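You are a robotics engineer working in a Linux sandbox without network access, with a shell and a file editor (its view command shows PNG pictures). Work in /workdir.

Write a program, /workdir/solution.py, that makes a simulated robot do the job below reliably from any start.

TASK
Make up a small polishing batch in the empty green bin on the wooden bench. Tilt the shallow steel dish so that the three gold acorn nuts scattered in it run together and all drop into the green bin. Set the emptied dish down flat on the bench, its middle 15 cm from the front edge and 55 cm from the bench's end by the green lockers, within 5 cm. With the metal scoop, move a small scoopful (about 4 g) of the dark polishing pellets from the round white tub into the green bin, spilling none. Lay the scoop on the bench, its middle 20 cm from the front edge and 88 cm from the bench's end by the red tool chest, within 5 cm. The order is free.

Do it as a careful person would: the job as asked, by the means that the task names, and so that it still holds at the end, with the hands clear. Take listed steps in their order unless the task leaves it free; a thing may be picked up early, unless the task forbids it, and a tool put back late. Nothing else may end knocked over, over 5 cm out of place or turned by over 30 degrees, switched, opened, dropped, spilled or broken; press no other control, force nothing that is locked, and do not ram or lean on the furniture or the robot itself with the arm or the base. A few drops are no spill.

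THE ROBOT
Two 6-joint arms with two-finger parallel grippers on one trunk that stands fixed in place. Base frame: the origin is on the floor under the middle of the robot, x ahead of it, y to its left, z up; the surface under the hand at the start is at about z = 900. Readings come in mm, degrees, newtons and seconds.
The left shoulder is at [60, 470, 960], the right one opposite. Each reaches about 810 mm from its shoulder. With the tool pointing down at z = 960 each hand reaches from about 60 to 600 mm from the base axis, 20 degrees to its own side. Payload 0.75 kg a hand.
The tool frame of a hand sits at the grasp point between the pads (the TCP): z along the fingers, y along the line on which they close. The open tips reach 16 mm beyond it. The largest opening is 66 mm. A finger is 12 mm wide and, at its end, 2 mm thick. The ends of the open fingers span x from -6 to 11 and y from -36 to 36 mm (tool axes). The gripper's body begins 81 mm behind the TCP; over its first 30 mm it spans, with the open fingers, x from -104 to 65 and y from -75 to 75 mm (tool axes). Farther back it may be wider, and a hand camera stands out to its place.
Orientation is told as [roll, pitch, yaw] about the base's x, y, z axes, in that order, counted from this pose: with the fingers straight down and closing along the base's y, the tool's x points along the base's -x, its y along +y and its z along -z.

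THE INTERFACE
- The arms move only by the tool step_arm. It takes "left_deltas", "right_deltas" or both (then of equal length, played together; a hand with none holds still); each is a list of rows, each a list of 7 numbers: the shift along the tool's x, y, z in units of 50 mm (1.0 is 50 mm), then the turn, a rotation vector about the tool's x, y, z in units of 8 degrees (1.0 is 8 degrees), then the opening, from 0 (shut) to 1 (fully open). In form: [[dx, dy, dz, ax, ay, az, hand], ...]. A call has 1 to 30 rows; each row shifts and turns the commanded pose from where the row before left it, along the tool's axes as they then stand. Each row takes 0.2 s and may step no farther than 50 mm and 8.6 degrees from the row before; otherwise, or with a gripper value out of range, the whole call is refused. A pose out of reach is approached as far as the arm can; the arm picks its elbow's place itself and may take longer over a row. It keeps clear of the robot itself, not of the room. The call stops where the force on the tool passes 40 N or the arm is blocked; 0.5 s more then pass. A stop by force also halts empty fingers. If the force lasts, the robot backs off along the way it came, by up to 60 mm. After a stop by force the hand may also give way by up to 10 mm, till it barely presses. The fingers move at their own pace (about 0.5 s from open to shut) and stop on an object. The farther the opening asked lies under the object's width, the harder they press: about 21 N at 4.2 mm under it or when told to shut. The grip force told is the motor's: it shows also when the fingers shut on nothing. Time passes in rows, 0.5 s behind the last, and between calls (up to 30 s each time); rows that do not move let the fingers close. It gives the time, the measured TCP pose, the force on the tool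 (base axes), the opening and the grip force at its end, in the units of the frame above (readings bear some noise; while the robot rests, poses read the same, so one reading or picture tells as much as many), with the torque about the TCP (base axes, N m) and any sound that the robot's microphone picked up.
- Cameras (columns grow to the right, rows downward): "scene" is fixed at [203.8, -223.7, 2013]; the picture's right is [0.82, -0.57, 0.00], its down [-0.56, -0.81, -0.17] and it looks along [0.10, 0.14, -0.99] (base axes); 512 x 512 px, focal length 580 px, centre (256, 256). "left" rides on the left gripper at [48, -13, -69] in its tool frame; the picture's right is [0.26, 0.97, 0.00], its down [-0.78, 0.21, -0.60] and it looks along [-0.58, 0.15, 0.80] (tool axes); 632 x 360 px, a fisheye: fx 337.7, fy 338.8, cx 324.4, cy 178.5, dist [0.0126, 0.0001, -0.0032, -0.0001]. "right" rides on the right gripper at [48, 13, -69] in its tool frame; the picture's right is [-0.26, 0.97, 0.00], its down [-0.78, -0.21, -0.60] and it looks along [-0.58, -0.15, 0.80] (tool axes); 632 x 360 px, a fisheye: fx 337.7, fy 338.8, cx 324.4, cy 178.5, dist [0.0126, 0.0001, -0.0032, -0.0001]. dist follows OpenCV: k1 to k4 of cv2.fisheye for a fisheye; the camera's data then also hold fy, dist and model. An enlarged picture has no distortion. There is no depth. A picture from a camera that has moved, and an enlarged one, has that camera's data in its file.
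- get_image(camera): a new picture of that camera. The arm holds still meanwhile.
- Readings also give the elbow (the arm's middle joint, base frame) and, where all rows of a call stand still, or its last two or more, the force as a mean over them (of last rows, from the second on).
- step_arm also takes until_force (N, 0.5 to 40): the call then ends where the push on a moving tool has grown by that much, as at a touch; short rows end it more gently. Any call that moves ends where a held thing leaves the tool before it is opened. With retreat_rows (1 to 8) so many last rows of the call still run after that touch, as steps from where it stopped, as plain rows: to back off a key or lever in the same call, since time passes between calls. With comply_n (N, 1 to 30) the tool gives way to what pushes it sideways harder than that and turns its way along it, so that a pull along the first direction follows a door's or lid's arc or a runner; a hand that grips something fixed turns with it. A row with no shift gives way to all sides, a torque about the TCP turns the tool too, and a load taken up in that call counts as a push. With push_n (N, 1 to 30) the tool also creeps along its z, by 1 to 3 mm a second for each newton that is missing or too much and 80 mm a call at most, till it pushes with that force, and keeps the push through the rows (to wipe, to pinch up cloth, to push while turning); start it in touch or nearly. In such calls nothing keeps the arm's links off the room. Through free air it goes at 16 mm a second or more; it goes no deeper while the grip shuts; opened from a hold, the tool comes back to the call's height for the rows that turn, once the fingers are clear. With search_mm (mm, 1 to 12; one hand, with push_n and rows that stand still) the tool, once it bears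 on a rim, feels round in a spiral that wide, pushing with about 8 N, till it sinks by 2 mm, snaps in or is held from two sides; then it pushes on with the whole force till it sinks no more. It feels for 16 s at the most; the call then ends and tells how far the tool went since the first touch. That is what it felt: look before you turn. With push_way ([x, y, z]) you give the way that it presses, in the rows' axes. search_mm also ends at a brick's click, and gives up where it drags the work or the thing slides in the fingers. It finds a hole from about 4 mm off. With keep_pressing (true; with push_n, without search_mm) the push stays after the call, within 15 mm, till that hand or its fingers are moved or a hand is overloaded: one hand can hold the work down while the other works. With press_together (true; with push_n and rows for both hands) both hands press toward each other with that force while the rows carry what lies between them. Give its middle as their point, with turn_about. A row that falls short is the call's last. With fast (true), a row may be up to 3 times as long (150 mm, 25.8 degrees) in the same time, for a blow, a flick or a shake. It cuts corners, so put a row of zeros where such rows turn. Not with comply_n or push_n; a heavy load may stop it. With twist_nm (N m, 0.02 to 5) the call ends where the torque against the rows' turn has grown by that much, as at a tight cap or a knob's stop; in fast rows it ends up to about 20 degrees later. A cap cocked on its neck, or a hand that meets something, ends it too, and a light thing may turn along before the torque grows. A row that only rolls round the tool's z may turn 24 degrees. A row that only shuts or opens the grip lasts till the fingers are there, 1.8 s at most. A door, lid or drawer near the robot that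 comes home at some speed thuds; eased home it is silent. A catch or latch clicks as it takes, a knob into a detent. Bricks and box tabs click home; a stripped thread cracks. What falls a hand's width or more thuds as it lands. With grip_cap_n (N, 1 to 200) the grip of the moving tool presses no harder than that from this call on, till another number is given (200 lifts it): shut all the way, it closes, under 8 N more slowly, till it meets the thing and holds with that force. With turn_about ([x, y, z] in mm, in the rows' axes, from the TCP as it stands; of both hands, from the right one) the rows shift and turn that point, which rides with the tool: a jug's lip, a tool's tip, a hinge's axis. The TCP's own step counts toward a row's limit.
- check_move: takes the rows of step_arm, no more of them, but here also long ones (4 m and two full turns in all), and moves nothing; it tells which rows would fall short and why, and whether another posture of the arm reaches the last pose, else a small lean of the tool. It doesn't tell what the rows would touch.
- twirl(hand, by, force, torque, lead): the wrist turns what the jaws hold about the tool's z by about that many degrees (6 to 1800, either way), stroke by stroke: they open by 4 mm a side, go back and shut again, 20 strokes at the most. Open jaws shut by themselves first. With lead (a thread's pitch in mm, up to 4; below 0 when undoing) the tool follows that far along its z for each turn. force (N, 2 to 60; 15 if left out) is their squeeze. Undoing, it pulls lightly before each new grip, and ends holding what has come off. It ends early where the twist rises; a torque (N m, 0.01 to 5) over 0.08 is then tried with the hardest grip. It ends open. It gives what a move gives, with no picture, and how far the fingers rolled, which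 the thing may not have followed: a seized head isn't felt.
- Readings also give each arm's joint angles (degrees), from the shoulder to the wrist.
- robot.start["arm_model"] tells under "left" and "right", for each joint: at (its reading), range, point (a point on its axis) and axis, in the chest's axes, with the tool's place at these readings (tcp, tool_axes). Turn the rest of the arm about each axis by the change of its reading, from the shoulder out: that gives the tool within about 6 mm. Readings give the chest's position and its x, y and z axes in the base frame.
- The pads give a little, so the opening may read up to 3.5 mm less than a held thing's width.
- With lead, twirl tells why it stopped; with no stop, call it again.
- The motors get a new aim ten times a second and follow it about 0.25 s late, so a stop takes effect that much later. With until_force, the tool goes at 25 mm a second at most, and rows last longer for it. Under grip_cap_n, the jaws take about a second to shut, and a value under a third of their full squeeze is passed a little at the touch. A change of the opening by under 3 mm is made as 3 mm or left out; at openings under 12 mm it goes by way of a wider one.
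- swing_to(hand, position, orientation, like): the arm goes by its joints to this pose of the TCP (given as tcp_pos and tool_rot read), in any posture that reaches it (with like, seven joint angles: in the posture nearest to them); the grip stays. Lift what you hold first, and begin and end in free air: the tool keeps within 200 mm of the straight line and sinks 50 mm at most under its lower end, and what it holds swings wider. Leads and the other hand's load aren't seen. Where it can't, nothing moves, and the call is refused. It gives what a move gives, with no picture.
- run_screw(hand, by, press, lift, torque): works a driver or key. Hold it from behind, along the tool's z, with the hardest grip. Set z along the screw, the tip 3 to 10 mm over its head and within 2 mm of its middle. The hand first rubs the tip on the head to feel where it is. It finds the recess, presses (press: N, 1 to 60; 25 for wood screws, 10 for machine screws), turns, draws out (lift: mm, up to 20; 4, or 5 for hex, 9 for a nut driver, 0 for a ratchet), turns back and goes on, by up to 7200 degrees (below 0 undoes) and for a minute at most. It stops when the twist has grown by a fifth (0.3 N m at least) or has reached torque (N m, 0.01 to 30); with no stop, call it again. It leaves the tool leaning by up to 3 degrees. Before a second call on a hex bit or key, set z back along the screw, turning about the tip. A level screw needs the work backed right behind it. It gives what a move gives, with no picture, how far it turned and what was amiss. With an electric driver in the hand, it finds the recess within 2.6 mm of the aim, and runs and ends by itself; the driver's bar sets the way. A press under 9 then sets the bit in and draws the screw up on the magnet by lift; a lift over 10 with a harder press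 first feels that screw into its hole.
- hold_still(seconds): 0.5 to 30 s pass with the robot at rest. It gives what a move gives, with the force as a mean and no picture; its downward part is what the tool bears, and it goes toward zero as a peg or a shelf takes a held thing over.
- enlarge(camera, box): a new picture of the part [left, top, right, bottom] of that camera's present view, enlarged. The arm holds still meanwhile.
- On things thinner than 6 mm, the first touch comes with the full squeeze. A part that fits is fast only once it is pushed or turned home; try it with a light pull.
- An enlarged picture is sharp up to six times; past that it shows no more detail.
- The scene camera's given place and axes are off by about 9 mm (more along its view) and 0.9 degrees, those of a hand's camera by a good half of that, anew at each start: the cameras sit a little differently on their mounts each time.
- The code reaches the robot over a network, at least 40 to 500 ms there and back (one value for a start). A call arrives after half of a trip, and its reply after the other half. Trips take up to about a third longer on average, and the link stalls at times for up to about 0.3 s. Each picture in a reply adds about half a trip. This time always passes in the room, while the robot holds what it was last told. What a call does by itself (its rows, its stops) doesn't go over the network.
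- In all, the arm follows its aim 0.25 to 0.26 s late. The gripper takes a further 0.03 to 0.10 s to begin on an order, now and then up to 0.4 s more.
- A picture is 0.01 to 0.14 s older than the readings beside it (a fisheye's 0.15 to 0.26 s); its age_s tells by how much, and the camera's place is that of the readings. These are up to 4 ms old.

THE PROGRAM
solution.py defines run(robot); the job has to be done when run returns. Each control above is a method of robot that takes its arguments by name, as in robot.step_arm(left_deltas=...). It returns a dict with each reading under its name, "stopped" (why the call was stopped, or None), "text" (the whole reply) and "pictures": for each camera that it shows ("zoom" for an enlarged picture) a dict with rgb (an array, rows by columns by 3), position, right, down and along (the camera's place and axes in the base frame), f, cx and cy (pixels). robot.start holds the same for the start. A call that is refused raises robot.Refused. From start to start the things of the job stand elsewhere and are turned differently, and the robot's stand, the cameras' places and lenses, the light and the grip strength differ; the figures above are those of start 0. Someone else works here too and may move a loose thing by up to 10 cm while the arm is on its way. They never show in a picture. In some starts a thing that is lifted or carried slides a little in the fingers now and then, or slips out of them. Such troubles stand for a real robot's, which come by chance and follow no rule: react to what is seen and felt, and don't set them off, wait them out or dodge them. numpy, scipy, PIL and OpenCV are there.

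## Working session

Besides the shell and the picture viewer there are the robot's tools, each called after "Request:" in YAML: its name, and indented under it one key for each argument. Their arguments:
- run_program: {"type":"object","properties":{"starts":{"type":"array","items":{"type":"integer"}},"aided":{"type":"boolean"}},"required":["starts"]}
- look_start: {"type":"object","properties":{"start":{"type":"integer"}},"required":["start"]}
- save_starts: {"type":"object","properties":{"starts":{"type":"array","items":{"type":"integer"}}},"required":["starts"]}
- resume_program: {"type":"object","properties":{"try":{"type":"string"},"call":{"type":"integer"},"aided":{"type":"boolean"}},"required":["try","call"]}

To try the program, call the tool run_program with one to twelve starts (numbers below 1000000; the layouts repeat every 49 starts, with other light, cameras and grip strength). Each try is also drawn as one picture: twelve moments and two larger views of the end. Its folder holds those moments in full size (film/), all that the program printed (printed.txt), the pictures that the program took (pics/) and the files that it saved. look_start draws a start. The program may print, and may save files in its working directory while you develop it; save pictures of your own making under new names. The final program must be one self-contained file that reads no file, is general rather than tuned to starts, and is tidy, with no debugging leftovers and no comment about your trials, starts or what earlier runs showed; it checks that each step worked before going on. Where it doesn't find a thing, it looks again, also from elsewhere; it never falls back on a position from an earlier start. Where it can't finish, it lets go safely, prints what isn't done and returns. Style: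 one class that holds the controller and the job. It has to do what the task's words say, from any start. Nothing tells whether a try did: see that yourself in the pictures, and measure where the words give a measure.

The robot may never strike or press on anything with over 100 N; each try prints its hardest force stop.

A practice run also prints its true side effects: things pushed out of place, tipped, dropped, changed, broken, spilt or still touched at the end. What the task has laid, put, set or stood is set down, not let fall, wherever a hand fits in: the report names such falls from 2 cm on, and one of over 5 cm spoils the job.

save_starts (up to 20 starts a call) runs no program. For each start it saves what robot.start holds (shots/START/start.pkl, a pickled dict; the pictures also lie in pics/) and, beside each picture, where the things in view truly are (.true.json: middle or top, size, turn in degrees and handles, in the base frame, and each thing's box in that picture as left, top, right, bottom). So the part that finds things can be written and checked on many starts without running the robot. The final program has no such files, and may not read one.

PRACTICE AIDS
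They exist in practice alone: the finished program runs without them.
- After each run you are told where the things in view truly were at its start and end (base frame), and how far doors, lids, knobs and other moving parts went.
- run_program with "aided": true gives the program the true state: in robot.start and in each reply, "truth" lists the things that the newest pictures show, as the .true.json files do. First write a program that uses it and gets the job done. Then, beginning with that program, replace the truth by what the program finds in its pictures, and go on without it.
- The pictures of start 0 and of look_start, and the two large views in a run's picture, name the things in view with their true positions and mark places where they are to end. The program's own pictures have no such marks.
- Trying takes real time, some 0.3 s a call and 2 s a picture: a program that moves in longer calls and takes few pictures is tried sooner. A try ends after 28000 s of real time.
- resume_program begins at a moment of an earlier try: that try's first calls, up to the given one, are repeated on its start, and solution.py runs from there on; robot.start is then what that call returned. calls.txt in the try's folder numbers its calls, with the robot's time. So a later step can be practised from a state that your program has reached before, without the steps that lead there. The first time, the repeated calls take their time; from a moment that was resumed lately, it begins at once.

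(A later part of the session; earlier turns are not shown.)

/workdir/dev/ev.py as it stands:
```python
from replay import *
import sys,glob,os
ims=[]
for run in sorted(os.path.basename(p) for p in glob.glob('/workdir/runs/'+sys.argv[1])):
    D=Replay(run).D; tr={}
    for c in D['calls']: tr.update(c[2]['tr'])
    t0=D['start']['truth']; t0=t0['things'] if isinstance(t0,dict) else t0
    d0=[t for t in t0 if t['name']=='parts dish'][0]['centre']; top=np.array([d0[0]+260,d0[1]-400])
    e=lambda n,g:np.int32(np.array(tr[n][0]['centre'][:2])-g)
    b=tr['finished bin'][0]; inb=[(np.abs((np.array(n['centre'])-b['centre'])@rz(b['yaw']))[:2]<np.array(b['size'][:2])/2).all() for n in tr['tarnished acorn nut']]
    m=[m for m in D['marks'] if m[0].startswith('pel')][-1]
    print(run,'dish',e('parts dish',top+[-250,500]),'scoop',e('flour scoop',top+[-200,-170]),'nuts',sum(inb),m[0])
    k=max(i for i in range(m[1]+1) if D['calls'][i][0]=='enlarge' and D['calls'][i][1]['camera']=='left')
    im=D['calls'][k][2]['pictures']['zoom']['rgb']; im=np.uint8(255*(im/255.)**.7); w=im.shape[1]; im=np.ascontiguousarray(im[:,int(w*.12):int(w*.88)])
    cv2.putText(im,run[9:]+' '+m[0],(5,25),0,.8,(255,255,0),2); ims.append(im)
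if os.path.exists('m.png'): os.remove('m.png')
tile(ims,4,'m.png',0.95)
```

Request:
run_program:
  starts: [144,136,130,147,163,171,180,181,186,165,195,192]
  aided: true

```text
start 144: the program ran to its end; ended at 330 s after 175 calls; force stops 0; side effects: none; picture: runs/040_start144/film.png
truly, at the start (base frame, mm): parts dish middle [420.0, 200.0, 912.0], turned 0.0 degrees; finished bin middle [407.0, 22.0, 930.0], turned 109.0 degrees; tarnished acorn nut middle [390.0, 220.0, 919.0], turned 0.0 degrees; tarnished acorn nut middle [420.0, 175.0, 919.0], turned 0.0 degrees; tarnished acorn nut middle [450.0, 220.0, 919.0], turned 0.0 degrees; main bench top top [680.0, -200.0, 900.0], turned -90.0 degrees; flour scoop middle [418.0, -383.0, 921.0], turned -138.0 degrees; tub of tumbling media middle [413.0, -158.0, 940.0], turned 93.0 degrees; new spark plug middle [640.0, 460.0, 944.0], turned 0.0 degrees; used spark plug middle [640.0, 420.0, 944.0], turned 0.0 degrees; sooty spark plug middle [640.0, 380.0, 944.0], turned 0.0 degrees; relay drawer middle [440.0, 533.0, 767.0], slid to 0.0 (shut 0.0, open 304.0); idle screw middle [599.0, -350.0, 970.0], turned to 0.0 degrees (shut 0.0, open 180.0); spark plug rack middle [640.0, 400.0, 912.0], turned -90.0 degrees; carburettor top middle [650.0, -350.0, 1025.0], turned -90.0 degrees; hex bolt middle [580.0, 700.0, 924.0], turned 17.0 degrees
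truly, at the end (base frame, mm): parts dish middle [430.0, 297.0, 912.0], turned 0.0 degrees; finished bin middle [394.0, 16.0, 930.0], turned 109.0 degrees; tarnished acorn nut middle [384.0, -13.0, 919.0], turned -28.0 degrees; tarnished acorn nut middle [397.0, 31.0, 919.0], turned 101.0 degrees; tarnished acorn nut middle [427.0, 5.0, 919.0], turned -64.0 degrees; main bench top top [680.0, -200.0, 900.0], turned -90.0 degrees; flour scoop middle [487.0, -368.0, 921.0], turned 46.0 degrees; tub of tumbling media middle [416.0, -157.0, 940.0], turned 91.0 degrees
truly, parts that move: relay drawer slides from 0 (shut) to 304 (open) mm: 0 at the start, 0 to 0 on the way, 0 at the end; idle screw turns from 0 (shut) to 180 (open) degrees: 0 at the start, 0 to 0 on the way, 0 at the end; choke knob slides from 0 (shut) to 15 (open) mm: -0 at the start, -0 to -0 on the way, -0 at the end; bearing drawer slides from 0 (shut) to 304 (open) mm: 0 at the start, 0 to 0 on the way, 0 at the end; supply switch turns from 0 (shut) to 50 (open) degrees: -0 at the start, -0 to -0 on the way, -0 at the end; fuse drawer slides from 0 (shut) to 304 (open) mm: 0 at the start, 0 to 0 on the way, 0 at the end; voltage dial turns from 0 (shut) to 180 (open) degrees: 0 at the start, 0 to 0 on the way, 0 at the end
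pel 0; Interrupted: the scoop has been moved
#63 pel 0; p14 a187; p3 a301; tip bin; #122 pel 9; dish nuts 3; #164 dish nuts 0; bin nuts 3;

start 136: the program ran to its end; ended at 298 s after 147 calls; force stops 0; side effects: none; picture: runs/040_start136/film.png
truly, at the start (base frame, mm): parts dish middle [370.0, 150.0, 912.0], turned 0.0 degrees; finished bin middle [370.0, -20.0, 930.0], turned 90.0 degrees; tarnished acorn nut middle [340.0, 170.0, 919.0], turned 0.0 degrees; tarnished acorn nut middle [370.0, 125.0, 919.0], turned 0.0 degrees; tarnished acorn nut middle [400.0, 170.0, 919.0], turned 0.0 degrees; main bench top top [630.0, -250.0, 900.0], turned -90.0 degrees; flour scoop middle [450.0, -475.0, 921.0], turned 112.0 degrees; tub of tumbling media middle [370.0, -190.0, 940.0], turned 0.0 degrees; new spark plug middle [590.0, 410.0, 944.0], turned 0.0 degrees; idle screw middle [549.0, -400.0, 970.0], turned to 0.0 degrees (shut 0.0, open 180.0); carburettor top middle [600.0, -400.0, 1025.0], turned -90.0 degrees; hex bolt middle [530.0, 650.0, 924.0], turned 17.0 degrees; used spark plug middle [590.0, 370.0, 944.0], turned 0.0 degrees; sooty spark plug middle [590.0, 330.0, 944.0], turned 0.0 degrees; relay drawer middle [390.0, 483.0, 767.0], slid to 0.0 (shut 0.0, open 304.0); spark plug rack middle [590.0, 350.0, 912.0], turned -90.0 degrees
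truly, at the end (base frame, mm): parts dish middle [385.0, 239.0, 912.0], turned 1.0 degrees; finished bin middle [370.0, -25.0, 930.0], turned 88.0 degrees; tarnished acorn nut middle [331.0, -15.0, 917.0], turned 42.0 degrees; tarnished acorn nut middle [431.0, -55.0, 917.0], turned 114.0 degrees; tarnished acorn nut middle [315.0, -54.0, 917.0], turned -104.0 degrees; main bench top top [630.0, -250.0, 900.0], turned -90.0 degrees; flour scoop middle [430.0, -419.0, 921.0], turned 45.0 degrees; tub of tumbling media middle [370.0, -190.0, 940.0], turned 0.0 degrees
truly, parts that move: idle screw turns from 0 (shut) to 180 (open) degrees: 0 at the start, 0 to 0 on the way, 0 at the end; relay drawer slides from 0 (shut) to 304 (open) mm: 0 at the start, 0 to 0 on the way, 0 at the end; choke knob slides from 0 (shut) to 15 (open) mm: -0 at the start, -0 to -0 on the way, -0 at the end; remote button slides from 0 (shut) to 5 (open) mm: -0 at the start, -0 to -0 on the way, -0 at the end; supply switch turns from 0 (shut) to 50 (open) degrees: -0 at the start, -0 to -0 on the way, -0 at the end; bearing drawer slides from 0 (shut) to 304 (open) mm: 0 at the start, 0 to 0 on the way, 0 at the end; voltage dial turns from 0 (shut) to 180 (open) degrees: 0 at the start, 0 to 0 on the way, 0 at the end; fuse drawer slides from 0 (shut) to 304 (open) mm: 0 at the start, 0 to 0 on the way, 0 at the end
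pel 0; p14 a346; tip bin; #92 pel 8; dish nuts 3; #134 dish nuts 0; bin nuts 3;

start 130: the program ran to its end; ended at 385 s after 193 calls; force stops 0; side effects: none; picture: runs/040_start130/film.png
truly, at the start (base frame, mm): parts dish middle [370.0, 200.0, 912.0], turned 0.0 degrees; finished bin middle [370.0, 30.0, 930.0], turned 90.0 degrees; tarnished acorn nut middle [340.0, 220.0, 919.0], turned 0.0 degrees; tarnished acorn nut middle [370.0, 175.0, 919.0], turned 0.0 degrees; tarnished acorn nut middle [400.0, 220.0, 919.0], turned 0.0 degrees; main bench top top [630.0, -200.0, 900.0], turned -90.0 degrees; flour scoop middle [390.0, -374.0, 921.0], turned 5.0 degrees; tub of tumbling media middle [390.0, -144.0, 940.0], turned 92.0 degrees; idle screw middle [549.0, -350.0, 970.0], turned to 0.0 degrees (shut 0.0, open 180.0); carburettor top middle [600.0, -350.0, 1025.0], turned -90.0 degrees; new spark plug middle [590.0, 460.0, 944.0], turned 0.0 degrees; used spark plug middle [590.0, 420.0, 944.0], turned 0.0 degrees; horn fuse middle [600.0, -514.0, 937.0], turned -90.0 degrees; sooty spark plug middle [590.0, 380.0, 944.0], turned 0.0 degrees; choke knob middle [628.0, -388.0, 998.0], slid to -0.0 (shut 0.0, open 15.0); lamp fuse middle [600.0, -560.0, 937.0], turned -90.0 degrees
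truly, at the end (base frame, mm): parts dish middle [389.0, 292.0, 912.0], turned -1.0 degrees; finished bin middle [365.0, 17.0, 930.0], turned 92.0 degrees; tarnished acorn nut middle [318.0, -4.0, 919.0], turned 12.0 degrees; tarnished acorn nut middle [366.0, 35.0, 919.0], turned 120.0 degrees; tarnished acorn nut middle [389.0, -3.0, 919.0], turned 47.0 degrees; main bench top top [630.0, -200.0, 900.0], turned -90.0 degrees; flour scoop middle [429.0, -364.0, 921.0], turned 45.0 degrees; tub of tumbling media middle [390.0, -144.0, 940.0], turned 92.0 degrees
truly, parts that move: idle screw turns from 0 (shut) to 180 (open) degrees: 0 at the start, 0 to 0 on the way, 0 at the end; choke knob slides from 0 (shut) to 15 (open) mm: -0 at the start, -0 to -0 on the way, -0 at the end; remote button slides from 0 (shut) to 5 (open) mm: -0 at the start, -0 to -0 on the way, -0 at the end; fuse drawer slides from 0 (shut) to 304 (open) mm: 0 at the start, 0 to 0 on the way, 0 at the end; supply switch turns from 0 (shut) to 50 (open) degrees: -0 at the start, -0 to -0 on the way, -0 at the end; bearing drawer slides from 0 (shut) to 304 (open) mm: 0 at the start, 0 to 0 on the way, 0 at the end; voltage dial turns from 0 (shut) to 180 (open) degrees: 0 at the start, 0 to 0 on the way, 0 at the end; relay drawer slides from 0 (shut) to 304 (open) mm: 0 at the start, 0 to 0 on the way, 0 at the end
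pel 0; p14 a100; p8 a233; p1 a306; tip bin; #110 pel 9; dish nuts 3; STOP 138 row 4 (left hand): the held thing left the tool; the comman
Interrupted: the dish is not in the hand
#142 dish nuts 3; #180 dish nuts 0; bin nuts 3;

start 147: the program ran to its end; ended at 292 s after 146 calls; force stops 0; side effects: none; picture: runs/040_start147/film.png
truly, at the start (base frame, mm): parts dish middle [370.0, 200.0, 912.0], turned 0.0 degrees; finished bin middle [370.0, 30.0, 930.0], turned 90.0 degrees; tarnished acorn nut middle [340.0, 220.0, 919.0], turned 0.0 degrees; tarnished acorn nut middle [370.0, 175.0, 919.0], turned 0.0 degrees; tarnished acorn nut middle [400.0, 220.0, 919.0], turned 0.0 degrees; main bench top top [630.0, -200.0, 900.0], turned -90.0 degrees; flour scoop middle [361.0, -332.0, 921.0], turned 177.0 degrees; tub of tumbling media middle [330.0, -127.0, 940.0], turned 92.0 degrees; idle screw middle [549.0, -350.0, 970.0], turned to 0.0 degrees (shut 0.0, open 180.0); carburettor top middle [600.0, -350.0, 1025.0], turned -90.0 degrees; new spark plug middle [590.0, 460.0, 944.0], turned 0.0 degrees; used spark plug middle [590.0, 420.0, 944.0], turned 0.0 degrees; horn fuse middle [600.0, -514.0, 937.0], turned -90.0 degrees; choke knob middle [628.0, -388.0, 998.0], slid to -0.0 (shut 0.0, open 15.0); sooty spark plug middle [590.0, 380.0, 944.0], turned 0.0 degrees; lamp fuse middle [600.0, -560.0, 937.0], turned -90.0 degrees
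truly, at the end (base frame, mm): parts dish middle [382.0, 295.0, 912.0], turned 0.0 degrees; finished bin middle [363.0, 23.0, 930.0], turned 91.0 degrees; tarnished acorn nut middle [304.0, -6.0, 919.0], turned -93.0 degrees; tarnished acorn nut middle [421.0, 24.0, 917.0], turned 39.0 degrees; tarnished acorn nut middle [350.0, -6.0, 917.0], turned -33.0 degrees; main bench top top [630.0, -200.0, 900.0], turned -90.0 degrees; flour scoop middle [432.0, -363.0, 921.0], turned 45.0 degrees; tub of tumbling media middle [330.0, -127.0, 940.0], turned 92.0 degrees
truly, parts that move: idle screw turns from 0 (shut) to 180 (open) degrees: 0 at the start, 0 to 0 on the way, 0 at the end; choke knob slides from 0 (shut) to 15 (open) mm: -0 at the start, -0 to -0 on the way, -0 at the end; remote button slides from 0 (shut) to 5 (open) mm: -0 at the start, -0 to -0 on the way, -0 at the end; fuse drawer slides from 0 (shut) to 304 (open) mm: 0 at the start, 0 to 0 on the way, 0 at the end; supply switch turns from 0 (shut) to 50 (open) degrees: -0 at the start, -0 to -0 on the way, -0 at the end; bearing drawer slides from 0 (shut) to 304 (open) mm: 0 at the start, 0 to 0 on the way, 0 at the end; voltage dial turns from 0 (shut) to 180 (open) degrees: 0 at the start, 0 to 0 on the way, 0 at the end; relay drawer slides from 0 (shut) to 304 (open) mm: 0 at the start, 0 to 0 on the way, 0 at the end
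pel 0; p14 a294; tip bin; #91 pel 9; dish nuts 3; #133 dish nuts 0; bin nuts 3;

start 163: the program ran to its end; ended at 315 s after 166 calls; force stops 0; side effects: none; picture: runs/040_start163/film.png
truly, at the start (base frame, mm): parts dish middle [470.0, 150.0, 912.0], turned 0.0 degrees; finished bin middle [429.0, -19.0, 930.0], turned 95.0 degrees; tarnished acorn nut middle [440.0, 170.0, 919.0], turned 0.0 degrees; tarnished acorn nut middle [470.0, 125.0, 919.0], turned 0.0 degrees; tarnished acorn nut middle [500.0, 170.0, 919.0], turned 0.0 degrees; main bench top top [730.0, -250.0, 900.0], turned -90.0 degrees; flour scoop middle [573.0, -457.0, 921.0], turned 86.0 degrees; tub of tumbling media middle [470.0, -190.0, 940.0], turned 0.0 degrees; idle screw middle [649.0, -400.0, 970.0], turned to 0.0 degrees (shut 0.0, open 180.0); carburettor top middle [700.0, -400.0, 1025.0], turned -90.0 degrees; relay drawer middle [490.0, 483.0, 767.0], slid to 0.0 (shut 0.0, open 304.0); bearing drawer middle [490.0, -494.0, 767.0], slid to 0.0 (shut 0.0, open 304.0); hex bolt middle [630.0, 650.0, 924.0], turned 17.0 degrees
truly, at the end (base frame, mm): parts dish middle [480.0, 244.0, 912.0], turned 0.0 degrees; finished bin middle [431.0, -26.0, 930.0], turned 95.0 degrees; tarnished acorn nut middle [459.0, -55.0, 917.0], turned 52.0 degrees; tarnished acorn nut middle [379.0, -66.0, 919.0], turned 6.0 degrees; tarnished acorn nut middle [456.0, -12.0, 919.0], turned 169.0 degrees; main bench top top [730.0, -250.0, 900.0], turned -90.0 degrees; flour scoop middle [528.0, -421.0, 921.0], turned 45.0 degrees; tub of tumbling media middle [470.0, -190.0, 940.0], turned 0.0 degrees
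truly, parts that move: idle screw turns from 0 (shut) to 180 (open) degrees: 0 at the start, 0 to 0 on the way, 0 at the end; relay drawer slides from 0 (shut) to 304 (open) mm: 0 at the start, 0 to 0 on the way, 0 at the end; bearing drawer slides from 0 (shut) to 304 (open) mm: 0 at the start, 0 to 0 on the way, 0 at the end; choke knob slides from 0 (shut) to 15 (open) mm: -0 at the start, -0 to -0 on the way, -0 at the end; fuse drawer slides from 0 (shut) to 304 (open) mm: 0 at the start, 0 to 0 on the way, 0 at the end; voltage dial turns from 0 (shut) to 180 (open) degrees: 0 at the start, 0 to 0 on the way, 0 at the end; supply switch turns from 0 (shut) to 50 (open) degrees: -0 at the start, -0 to -0 on the way, -0 at the end
pel 0; STOP 63 row 6 (right hand): the held thing left the tool; the comma
Interrupted: the scoop is not in the hand
#66 p14 a344; tip bin; #113 pel 11; dish nuts 3; #155 dish nuts 0; bin nuts 3;

start 171: the program ran to its end; ended at 355 s after 180 calls; force stops 0; side effects: none; picture: runs/040_start171/film.png
truly, at the start (base frame, mm): parts dish middle [420.0, 200.0, 912.0], turned 0.0 degrees; finished bin middle [381.0, 39.0, 930.0], turned 94.0 degrees; tarnished acorn nut middle [390.0, 220.0, 919.0], turned 0.0 degrees; tarnished acorn nut middle [420.0, 175.0, 919.0], turned 0.0 degrees; tarnished acorn nut middle [450.0, 220.0, 919.0], turned 0.0 degrees; main bench top top [680.0, -200.0, 900.0], turned -90.0 degrees; flour scoop middle [400.0, -432.0, 921.0], turned -174.0 degrees; tub of tumbling media middle [430.0, -153.0, 940.0], turned 87.0 degrees; idle screw middle [599.0, -350.0, 970.0], turned to 0.0 degrees (shut 0.0, open 180.0); carburettor top middle [650.0, -350.0, 1025.0], turned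 -90.0 degrees; new spark plug middle [640.0, 460.0, 944.0], turned 0.0 degrees; used spark plug middle [640.0, 420.0, 944.0], turned 0.0 degrees; sooty spark plug middle [640.0, 380.0, 944.0], turned 0.0 degrees; horn fuse middle [650.0, -514.0, 937.0], turned -90.0 degrees; bearing drawer middle [440.0, -444.0, 767.0], slid to 0.0 (shut 0.0, open 304.0); choke knob middle [678.0, -388.0, 998.0], slid to -0.0 (shut 0.0, open 15.0)
truly, at the end (base frame, mm): parts dish middle [432.0, 293.0, 912.0], turned 0.0 degrees; finished bin middle [379.0, 34.0, 930.0], turned 95.0 degrees; tarnished acorn nut middle [347.0, 11.0, 917.0], turned 164.0 degrees; tarnished acorn nut middle [380.0, 54.0, 917.0], turned 87.0 degrees; tarnished acorn nut middle [430.0, 28.0, 919.0], turned -131.0 degrees; main bench top top [680.0, -200.0, 900.0], turned -90.0 degrees; flour scoop middle [484.0, -366.0, 921.0], turned -135.0 degrees; tub of tumbling media middle [430.0, -153.0, 940.0], turned 87.0 degrees
truly, parts that move: idle screw turns from 0 (shut) to 180 (open) degrees: 0 at the start, 0 to 0 on the way, 0 at the end; bearing drawer slides from 0 (shut) to 304 (open) mm: 0 at the start, 0 to 0 on the way, 0 at the end; choke knob slides from 0 (shut) to 15 (open) mm: -0 at the start, -0 to -0 on the way, -0 at the end; relay drawer slides from 0 (shut) to 304 (open) mm: 0 at the start, 0 to 0 on the way, 0 at the end; voltage dial turns from 0 (shut) to 180 (open) degrees: 0 at the start, 0 to 0 on the way, 0 at the end; fuse drawer slides from 0 (shut) to 304 (open) mm: 0 at the start, 0 to 0 on the way, 0 at the end; supply switch turns from 0 (shut) to 50 (open) degrees: -0 at the start, -0 to -0 on the way, -0 at the end; spark test button slides from 0 (shut) to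 5 (open) mm: -0 at the start, -0 to -0 on the way, -0 at the end
pel 0; p14 a229; p1 a191; p6 a194; p9 a195; p12 a246; tip bin; #127 pel 7; dish nuts 3; #169 dish nuts 0; bin nuts 3;

start 180: the program ran to its end; ended at 402 s after 208 calls; force stops 0; side effects: none; picture: runs/040_start180/film.png
truly, at the start (base frame, mm): parts dish middle [470.0, 200.0, 912.0], turned 0.0 degrees; finished bin middle [470.0, 30.0, 930.0], turned 90.0 degrees; tarnished acorn nut middle [440.0, 220.0, 919.0], turned 0.0 degrees; tarnished acorn nut middle [470.0, 175.0, 919.0], turned 0.0 degrees; tarnished acorn nut middle [500.0, 220.0, 919.0], turned 0.0 degrees; main bench top top [730.0, -200.0, 900.0], turned -90.0 degrees; flour scoop middle [456.0, -397.0, 921.0], turned 99.0 degrees; tub of tumbling media middle [475.0, -123.0, 940.0], turned 180.0 degrees; relay drawer middle [490.0, 533.0, 767.0], slid to 0.0 (shut 0.0, open 304.0); new spark plug middle [690.0, 460.0, 944.0], turned 0.0 degrees
truly, at the end (base frame, mm): parts dish middle [476.0, 295.0, 912.0], turned 0.0 degrees; finished bin middle [472.0, 29.0, 930.0], turned 92.0 degrees; tarnished acorn nut middle [464.0, -7.0, 917.0], turned 170.0 degrees; tarnished acorn nut middle [486.0, 39.0, 919.0], turned -175.0 degrees; tarnished acorn nut middle [525.0, 31.0, 919.0], turned -171.0 degrees; main bench top top [730.0, -200.0, 900.0], turned -90.0 degrees; flour scoop middle [529.0, -361.0, 921.0], turned 60.0 degrees; tub of tumbling media middle [479.0, -122.0, 940.0], turned 180.0 degrees
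truly, parts that move: relay drawer slides from 0 (shut) to 304 (open) mm: 0 at the start, 0 to 0 on the way, 0 at the end; idle screw turns from 0 (shut) to 180 (open) degrees: 0 at the start, 0 to 0 on the way, 0 at the end; bearing drawer slides from 0 (shut) to 304 (open) mm: 0 at the start, 0 to 0 on the way, 0 at the end; choke knob slides from 0 (shut) to 15 (open) mm: -0 at the start, -0 to -0 on the way, -0 at the end; fuse drawer slides from 0 (shut) to 304 (open) mm: 0 at the start, 0 to 0 on the way, 0 at the end; supply switch turns from 0 (shut) to 50 (open) degrees: -0 at the start, -0 to -0 on the way, -0 at the end; voltage dial turns from 0 (shut) to 180 (open) degrees: 0 at the start, 0 to 0 on the way, 0 at the end
pel 0; #72 p14 a33; p15 a142; p6 a208; p2 a229; p4 a279; tip bin; #155 pel 9; dish nuts 3; #197 dish nuts 0; bin nuts 3;

start 181: the program ran to its end; ended at 325 s after 170 calls; force stops 0; side effects: none; picture: runs/040_start181/film.png
truly, at the start (base frame, mm): parts dish middle [470.0, 200.0, 912.0], turned 0.0 degrees; finished bin middle [471.0, 19.0, 930.0], turned 88.0 degrees; tarnished acorn nut middle [440.0, 220.0, 919.0], turned 0.0 degrees; tarnished acorn nut middle [470.0, 175.0, 919.0], turned 0.0 degrees; tarnished acorn nut middle [500.0, 220.0, 919.0], turned 0.0 degrees; main bench top top [730.0, -200.0, 900.0], turned -90.0 degrees; flour scoop middle [442.0, -418.0, 921.0], turned -99.0 degrees; tub of tumbling media middle [470.0, -140.0, 940.0], turned 0.0 degrees; idle screw middle [649.0, -350.0, 970.0], turned to 0.0 degrees (shut 0.0, open 180.0); bearing drawer middle [490.0, -444.0, 767.0], slid to 0.0 (shut 0.0, open 304.0); carburettor top middle [700.0, -350.0, 1025.0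], turned -90.0 degrees; relay drawer middle [490.0, 533.0, 767.0], slid to 0.0 (shut 0.0, open 304.0); new spark plug middle [690.0, 460.0, 944.0], turned 0.0 degrees; used spark plug middle [690.0, 420.0, 944.0], turned 0.0 degrees
truly, at the end (base frame, mm): parts dish middle [475.0, 299.0, 912.0], turned 1.0 degrees; finished bin middle [461.0, 7.0, 930.0], turned 90.0 degrees; tarnished acorn nut middle [404.0, -17.0, 917.0], turned 13.0 degrees; tarnished acorn nut middle [510.0, -16.0, 919.0], turned -92.0 degrees; tarnished acorn nut middle [490.0, 16.0, 919.0], turned -17.0 degrees; main bench top top [730.0, -200.0, 900.0], turned -90.0 degrees; flour scoop middle [530.0, -366.0, 921.0], turned 61.0 degrees; tub of tumbling media middle [470.0, -140.0, 940.0], turned 0.0 degrees
truly, parts that move: idle screw turns from 0 (shut) to 180 (open) degrees: 0 at the start, 0 to 0 on the way, 0 at the end; bearing drawer slides from 0 (shut) to 304 (open) mm: 0 at the start, 0 to 0 on the way, 0 at the end; relay drawer slides from 0 (shut) to 304 (open) mm: 0 at the start, 0 to 0 on the way, 0 at the end; choke knob slides from 0 (shut) to 15 (open) mm: -0 at the start, -0 to -0 on the way, -0 at the end; fuse drawer slides from 0 (shut) to 304 (open) mm: 0 at the start, 0 to 0 on the way, 0 at the end; supply switch turns from 0 (shut) to 50 (open) degrees: -0 at the start, -0 to -0 on the way, -0 at the end; voltage dial turns from 0 (shut) to 180 (open) degrees: 0 at the start, 0 to 0 on the way, 0 at the end
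pel 0; p14 a202; p2 a203; p5 a176; p10 a271; tip bin; #117 pel 7; dish nuts 3; #159 dish nuts 0; bin nuts 3;

start 186: the program ran to its end; ended at 424 s after 215 calls; force stops 0; side effects: none; picture: runs/040_start186/film.png
truly, at the start (base frame, mm): parts dish middle [420.0, 250.0, 912.0], turned 0.0 degrees; finished bin middle [420.0, 80.0, 930.0], turned 90.0 degrees; tarnished acorn nut middle [390.0, 270.0, 919.0], turned 0.0 degrees; tarnished acorn nut middle [420.0, 225.0, 919.0], turned 0.0 degrees; tarnished acorn nut middle [450.0, 270.0, 919.0], turned 0.0 degrees; main bench top top [680.0, -150.0, 900.0], turned -90.0 degrees; flour scoop middle [437.0, -280.0, 921.0], turned -154.0 degrees; tub of tumbling media middle [420.0, -90.0, 940.0], turned 0.0 degrees; idle screw middle [599.0, -300.0, 970.0], turned to 0.0 degrees (shut 0.0, open 180.0); used spark plug middle [640.0, 470.0, 944.0], turned 0.0 degrees; new spark plug middle [640.0, 510.0, 944.0], turned 0.0 degrees; sooty spark plug middle [640.0, 430.0, 944.0], turned 0.0 degrees; horn fuse middle [650.0, -464.0, 937.0], turned -90.0 degrees; lamp fuse middle [650.0, -510.0, 937.0], turned -90.0 degrees; carburettor top middle [650.0, -300.0, 1025.0], turned -90.0 degrees; fan fuse middle [650.0, -556.0, 937.0], turned -90.0 degrees
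truly, at the end (base frame, mm): parts dish middle [433.0, 347.0, 912.0], turned 0.0 degrees; finished bin middle [414.0, 70.0, 930.0], turned 95.0 degrees; tarnished acorn nut middle [398.0, 100.0, 919.0], turned 80.0 degrees; tarnished acorn nut middle [425.0, 78.0, 919.0], turned -130.0 degrees; tarnished acorn nut middle [384.0, 34.0, 919.0], turned -171.0 degrees; main bench top top [680.0, -150.0, 900.0], turned -90.0 degrees; flour scoop middle [481.0, -313.0, 921.0], turned 45.0 degrees; tub of tumbling media middle [422.0, -89.0, 940.0], turned 0.0 degrees
truly, parts that move: idle screw turns from 0 (shut) to 180 (open) degrees: 0 at the start, 0 to 0 on the way, 0 at the end; bearing drawer slides from 0 (shut) to 304 (open) mm: 0 at the start, 0 to 0 on the way, 0 at the end; choke knob slides from 0 (shut) to 15 (open) mm: -0 at the start, -0 to -0 on the way, -0 at the end; fuse drawer slides from 0 (shut) to 304 (open) mm: 0 at the start, 0 to 0 on the way, 0 at the end; relay drawer slides from 0 (shut) to 304 (open) mm: 0 at the start, 0 to 0 on the way, 0 at the end; supply switch turns from 0 (shut) to 50 (open) degrees: -0 at the start, -0 to -0 on the way, -0 at the end; voltage dial turns from 0 (shut) to 180 (open) degrees: 0 at the start, 0 to 0 on the way, 0 at the end; spark test button slides from 0 (shut) to 5 (open) mm: -0 at the start, -0 to -0 on the way, -0 at the end
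pel 0; p14 a162; p5 a396; tip tub; p14 a144; p6 a215; p2 a243; tip bin; #134 pel 8; dish nuts 3; STOP 162 row 5 (left hand): the held thing left the tool; the comman
Interrupted: the dish is not in the hand
#166 dish nuts 3; #204 dish nuts 0; bin nuts 3;

start 165: the program ran to its end; ended at 348 s after 180 calls; force stops 0; side effects: none; picture: runs/040_start165/film.png
truly, at the start (base frame, mm): parts dish middle [470.0, 250.0, 912.0], turned 0.0 degrees; finished bin middle [470.0, 80.0, 930.0], turned 90.0 degrees; tarnished acorn nut middle [440.0, 270.0, 919.0], turned 0.0 degrees; tarnished acorn nut middle [470.0, 225.0, 919.0], turned 0.0 degrees; tarnished acorn nut middle [500.0, 270.0, 919.0], turned 0.0 degrees; main bench top top [730.0, -150.0, 900.0], turned -90.0 degrees; flour scoop middle [434.0, -311.0, 921.0], turned 23.0 degrees; tub of tumbling media middle [417.0, -77.0, 940.0], turned 89.0 degrees; idle screw middle [649.0, -300.0, 970.0], turned to 0.0 degrees (shut 0.0, open 180.0); bearing drawer middle [490.0, -394.0, 767.0], slid to 0.0 (shut 0.0, open 304.0); used spark plug middle [690.0, 470.0, 944.0], turned 0.0 degrees; sooty spark plug middle [690.0, 430.0, 944.0], turned 0.0 degrees; new spark plug middle [690.0, 510.0, 944.0], turned 0.0 degrees
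truly, at the end (base frame, mm): parts dish middle [482.0, 348.0, 912.0], turned 0.0 degrees; finished bin middle [468.0, 75.0, 930.0], turned 88.0 degrees; tarnished acorn nut middle [415.0, 107.0, 917.0], turned -139.0 degrees; tarnished acorn nut middle [511.0, 102.0, 919.0], turned 97.0 degrees; tarnished acorn nut middle [489.0, 40.0, 919.0], turned 63.0 degrees; main bench top top [730.0, -150.0, 900.0], turned -90.0 degrees; flour scoop middle [526.0, -322.0, 921.0], turned 150.0 degrees; tub of tumbling media middle [417.0, -77.0, 940.0], turned 89.0 degrees
truly, parts that move: idle screw turns from 0 (shut) to 180 (open) degrees: 0 at the start, 0 to 0 on the way, 0 at the end; bearing drawer slides from 0 (shut) to 304 (open) mm: 0 at the start, 0 to 0 on the way, 0 at the end; choke knob slides from 0 (shut) to 15 (open) mm: -0 at the start, -0 to -0 on the way, -0 at the end; fuse drawer slides from 0 (shut) to 304 (open) mm: 0 at the start, 0 to 0 on the way, 0 at the end; relay drawer slides from 0 (shut) to 304 (open) mm: 0 at the start, 0 to 0 on the way, 0 at the end; voltage dial turns from 0 (shut) to 180 (open) degrees: 0 at the start, 0 to 0 on the way, 0 at the end; supply switch turns from 0 (shut) to 50 (open) degrees: -0 at the start, -0 to -0 on the way, -0 at the end
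pel 0; p14 a128; p7 a179; p4 a178; p7 a190; p9 a253; tip bin; #127 pel 9; dish nuts 3; #169 dish nuts 0; bin nuts 3;

start 195: the program ran to its end; ended at 436 s after 238 calls; force stops 0; side effects: none; picture: runs/040_start195/film.png
truly, at the start (base frame, mm): parts dish middle [470.0, 250.0, 912.0], turned 0.0 degrees; finished bin middle [470.0, 80.0, 930.0], turned 90.0 degrees; tarnished acorn nut middle [440.0, 270.0, 919.0], turned 0.0 degrees; tarnished acorn nut middle [470.0, 225.0, 919.0], turned 0.0 degrees; tarnished acorn nut middle [500.0, 270.0, 919.0], turned 0.0 degrees; main bench top top [730.0, -150.0, 900.0], turned -90.0 degrees; flour scoop middle [438.0, -337.0, 921.0], turned 41.0 degrees; tub of tumbling media middle [405.0, -88.0, 940.0], turned -93.0 degrees; idle screw middle [649.0, -300.0, 970.0], turned to 0.0 degrees (shut 0.0, open 180.0); bearing drawer middle [490.0, -394.0, 767.0], slid to 0.0 (shut 0.0, open 304.0); used spark plug middle [690.0, 470.0, 944.0], turned 0.0 degrees; sooty spark plug middle [690.0, 430.0, 944.0], turned 0.0 degrees; new spark plug middle [690.0, 510.0, 944.0], turned 0.0 degrees; relay drawer middle [490.0, 583.0, 767.0], slid to 0.0 (shut 0.0, open 304.0)
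truly, at the end (base frame, mm): parts dish middle [478.0, 350.0, 912.0], turned 0.0 degrees; finished bin middle [459.0, 57.0, 930.0], turned 92.0 degrees; tarnished acorn nut middle [417.0, 21.0, 917.0], turned -42.0 degrees; tarnished acorn nut middle [461.0, 38.0, 917.0], turned 12.0 degrees; tarnished acorn nut middle [512.0, 30.0, 917.0], turned 86.0 degrees; main bench top top [730.0, -150.0, 900.0], turned -90.0 degrees; flour scoop middle [531.0, -310.0, 921.0], turned 76.0 degrees; tub of tumbling media middle [405.0, -88.0, 940.0], turned -93.0 degrees
truly, parts that move: idle screw turns from 0 (shut) to 180 (open) degrees: 0 at the start, 0 to 0 on the way, 0 at the end; bearing drawer slides from 0 (shut) to 304 (open) mm: 0 at the start, 0 to 0 on the way, 0 at the end; relay drawer slides from 0 (shut) to 304 (open) mm: 0 at the start, 0 to 0 on the way, 0 at the end; choke knob slides from 0 (shut) to 15 (open) mm: -0 at the start, -0 to -0 on the way, -0 at the end; fuse drawer slides from 0 (shut) to 304 (open) mm: 0 at the start, 0 to 0 on the way, 0 at the end; supply switch turns from 0 (shut) to 50 (open) degrees: -0 at the start, -0 to -0 on the way, -0 at the end; voltage dial turns from 0 (shut) to 180 (open) degrees: 0 at the start, 0 to 0 on the way, 0 at the end
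pel 0; p14 a0; tip tub; p17 a69; p10 a64; p13 a73; p16 a137; tip bin; #134 pel 4; p6 a131; tip bin; #185 pel 8; dish nuts 3; #225 dish nuts 0; bin nuts 3;

start 192: the program ran to its end; ended at 380 s after 188 calls; force stops 0; side effects: none; picture: runs/040_start192/film.png
truly, at the start (base frame, mm): parts dish middle [370.0, 150.0, 912.0], turned 0.0 degrees; finished bin middle [392.0, -39.0, 930.0], turned 85.0 degrees; tarnished acorn nut middle [340.0, 170.0, 919.0], turned 0.0 degrees; tarnished acorn nut middle [370.0, 125.0, 919.0], turned 0.0 degrees; tarnished acorn nut middle [400.0, 170.0, 919.0], turned 0.0 degrees; main bench top top [630.0, -250.0, 900.0], turned -90.0 degrees; flour scoop middle [330.0, -471.0, 921.0], turned 58.0 degrees; tub of tumbling media middle [337.0, -200.0, 940.0], turned -180.0 degrees; new spark plug middle [590.0, 410.0, 944.0], turned 0.0 degrees; used spark plug middle [590.0, 370.0, 944.0], turned 0.0 degrees; hex bolt middle [530.0, 650.0, 924.0], turned 17.0 degrees; sooty spark plug middle [590.0, 330.0, 944.0], turned 0.0 degrees; spark plug rack middle [590.0, 350.0, 912.0], turned -90.0 degrees; relay drawer middle [390.0, 483.0, 767.0], slid to 0.0 (shut 0.0, open 304.0); idle screw middle [549.0, -400.0, 970.0], turned to 0.0 degrees (shut 0.0, open 180.0); fitted spark plug middle [600.0, -115.0, 1001.0], turned -90.0 degrees
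truly, at the end (base frame, mm): parts dish middle [381.0, 246.0, 912.0], turned 0.0 degrees; finished bin middle [389.0, -33.0, 930.0], turned 85.0 degrees; tarnished acorn nut middle [378.0, -7.0, 919.0], turned 82.0 degrees; tarnished acorn nut middle [413.0, -31.0, 918.0], turned -150.0 degrees; tarnished acorn nut middle [446.0, -65.0, 917.0], turned 176.0 degrees; main bench top top [630.0, -250.0, 900.0], turned -90.0 degrees; flour scoop middle [445.0, -420.0, 921.0], turned 46.0 degrees; tub of tumbling media middle [337.0, -200.0, 940.0], turned -180.0 degrees
truly, parts that move: relay drawer slides from 0 (shut) to 304 (open) mm: 0 at the start, 0 to 0 on the way, 0 at the end; idle screw turns from 0 (shut) to 180 (open) degrees: 0 at the start, 0 to 0 on the way, 0 at the end; choke knob slides from 0 (shut) to 15 (open) mm: -0 at the start, -0 to -0 on the way, -0 at the end; remote button slides from 0 (shut) to 5 (open) mm: -0 at the start, -0 to -0 on the way, -0 at the end; supply switch turns from 0 (shut) to 50 (open) degrees: -0 at the start, -0 to -0 on the way, -0 at the end; bearing drawer slides from 0 (shut) to 304 (open) mm: 0 at the start, 0 to 0 on the way, 0 at the end; fuse drawer slides from 0 (shut) to 304 (open) mm: 0 at the start, 0 to 0 on the way, 0 at the end; voltage dial turns from 0 (shut) to 180 (open) degrees: 0 at the start, 0 to 0 on the way, 0 at the end
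pel 0; p14 a0; tip tub; p17 a113; p8 a149; p5 a221; p1 a242; tip bin; #133 pel 8; dish nuts 3; #175 dish nuts 0; bin nuts 3;
```

```bash
cd /workdir/dev; python3 ev.py '040*'
```

```text
040_start130 dish [ 9 -8] scoop [-1  6] nuts 3 pel 9
040_start136 dish [  5 -11] scoop [0 1] nuts 3 pel 8
040_start144 dish [ 0 -3] scoop [7 2] nuts 3 pel 9
040_start147 dish [ 2 -5] scoop [2 7] nuts 3 pel 9
040_start163 dish [ 0 -6] scoop [-2 -1] nuts 3 pel 11
040_start165 dish [ 2 -2] scoop [-4 -2] nuts 3 pel 9
040_start171 dish [ 2 -7] scoop [4 4] nuts 3 pel 7
040_start180 dish [-4 -5] scoop [-1  9] nuts 3 pel 9
040_start181 dish [-5 -1] scoop [0 4] nuts 3 pel 7
040_start186 dish [ 3 -3] scoop [1 7] nuts 3 pel 8
040_start192 dish [ 1 -4] scoop [15  0] nuts 3 pel 8
040_start195 dish [-2  0] scoop [ 1 10] nuts 3 pel 8
```

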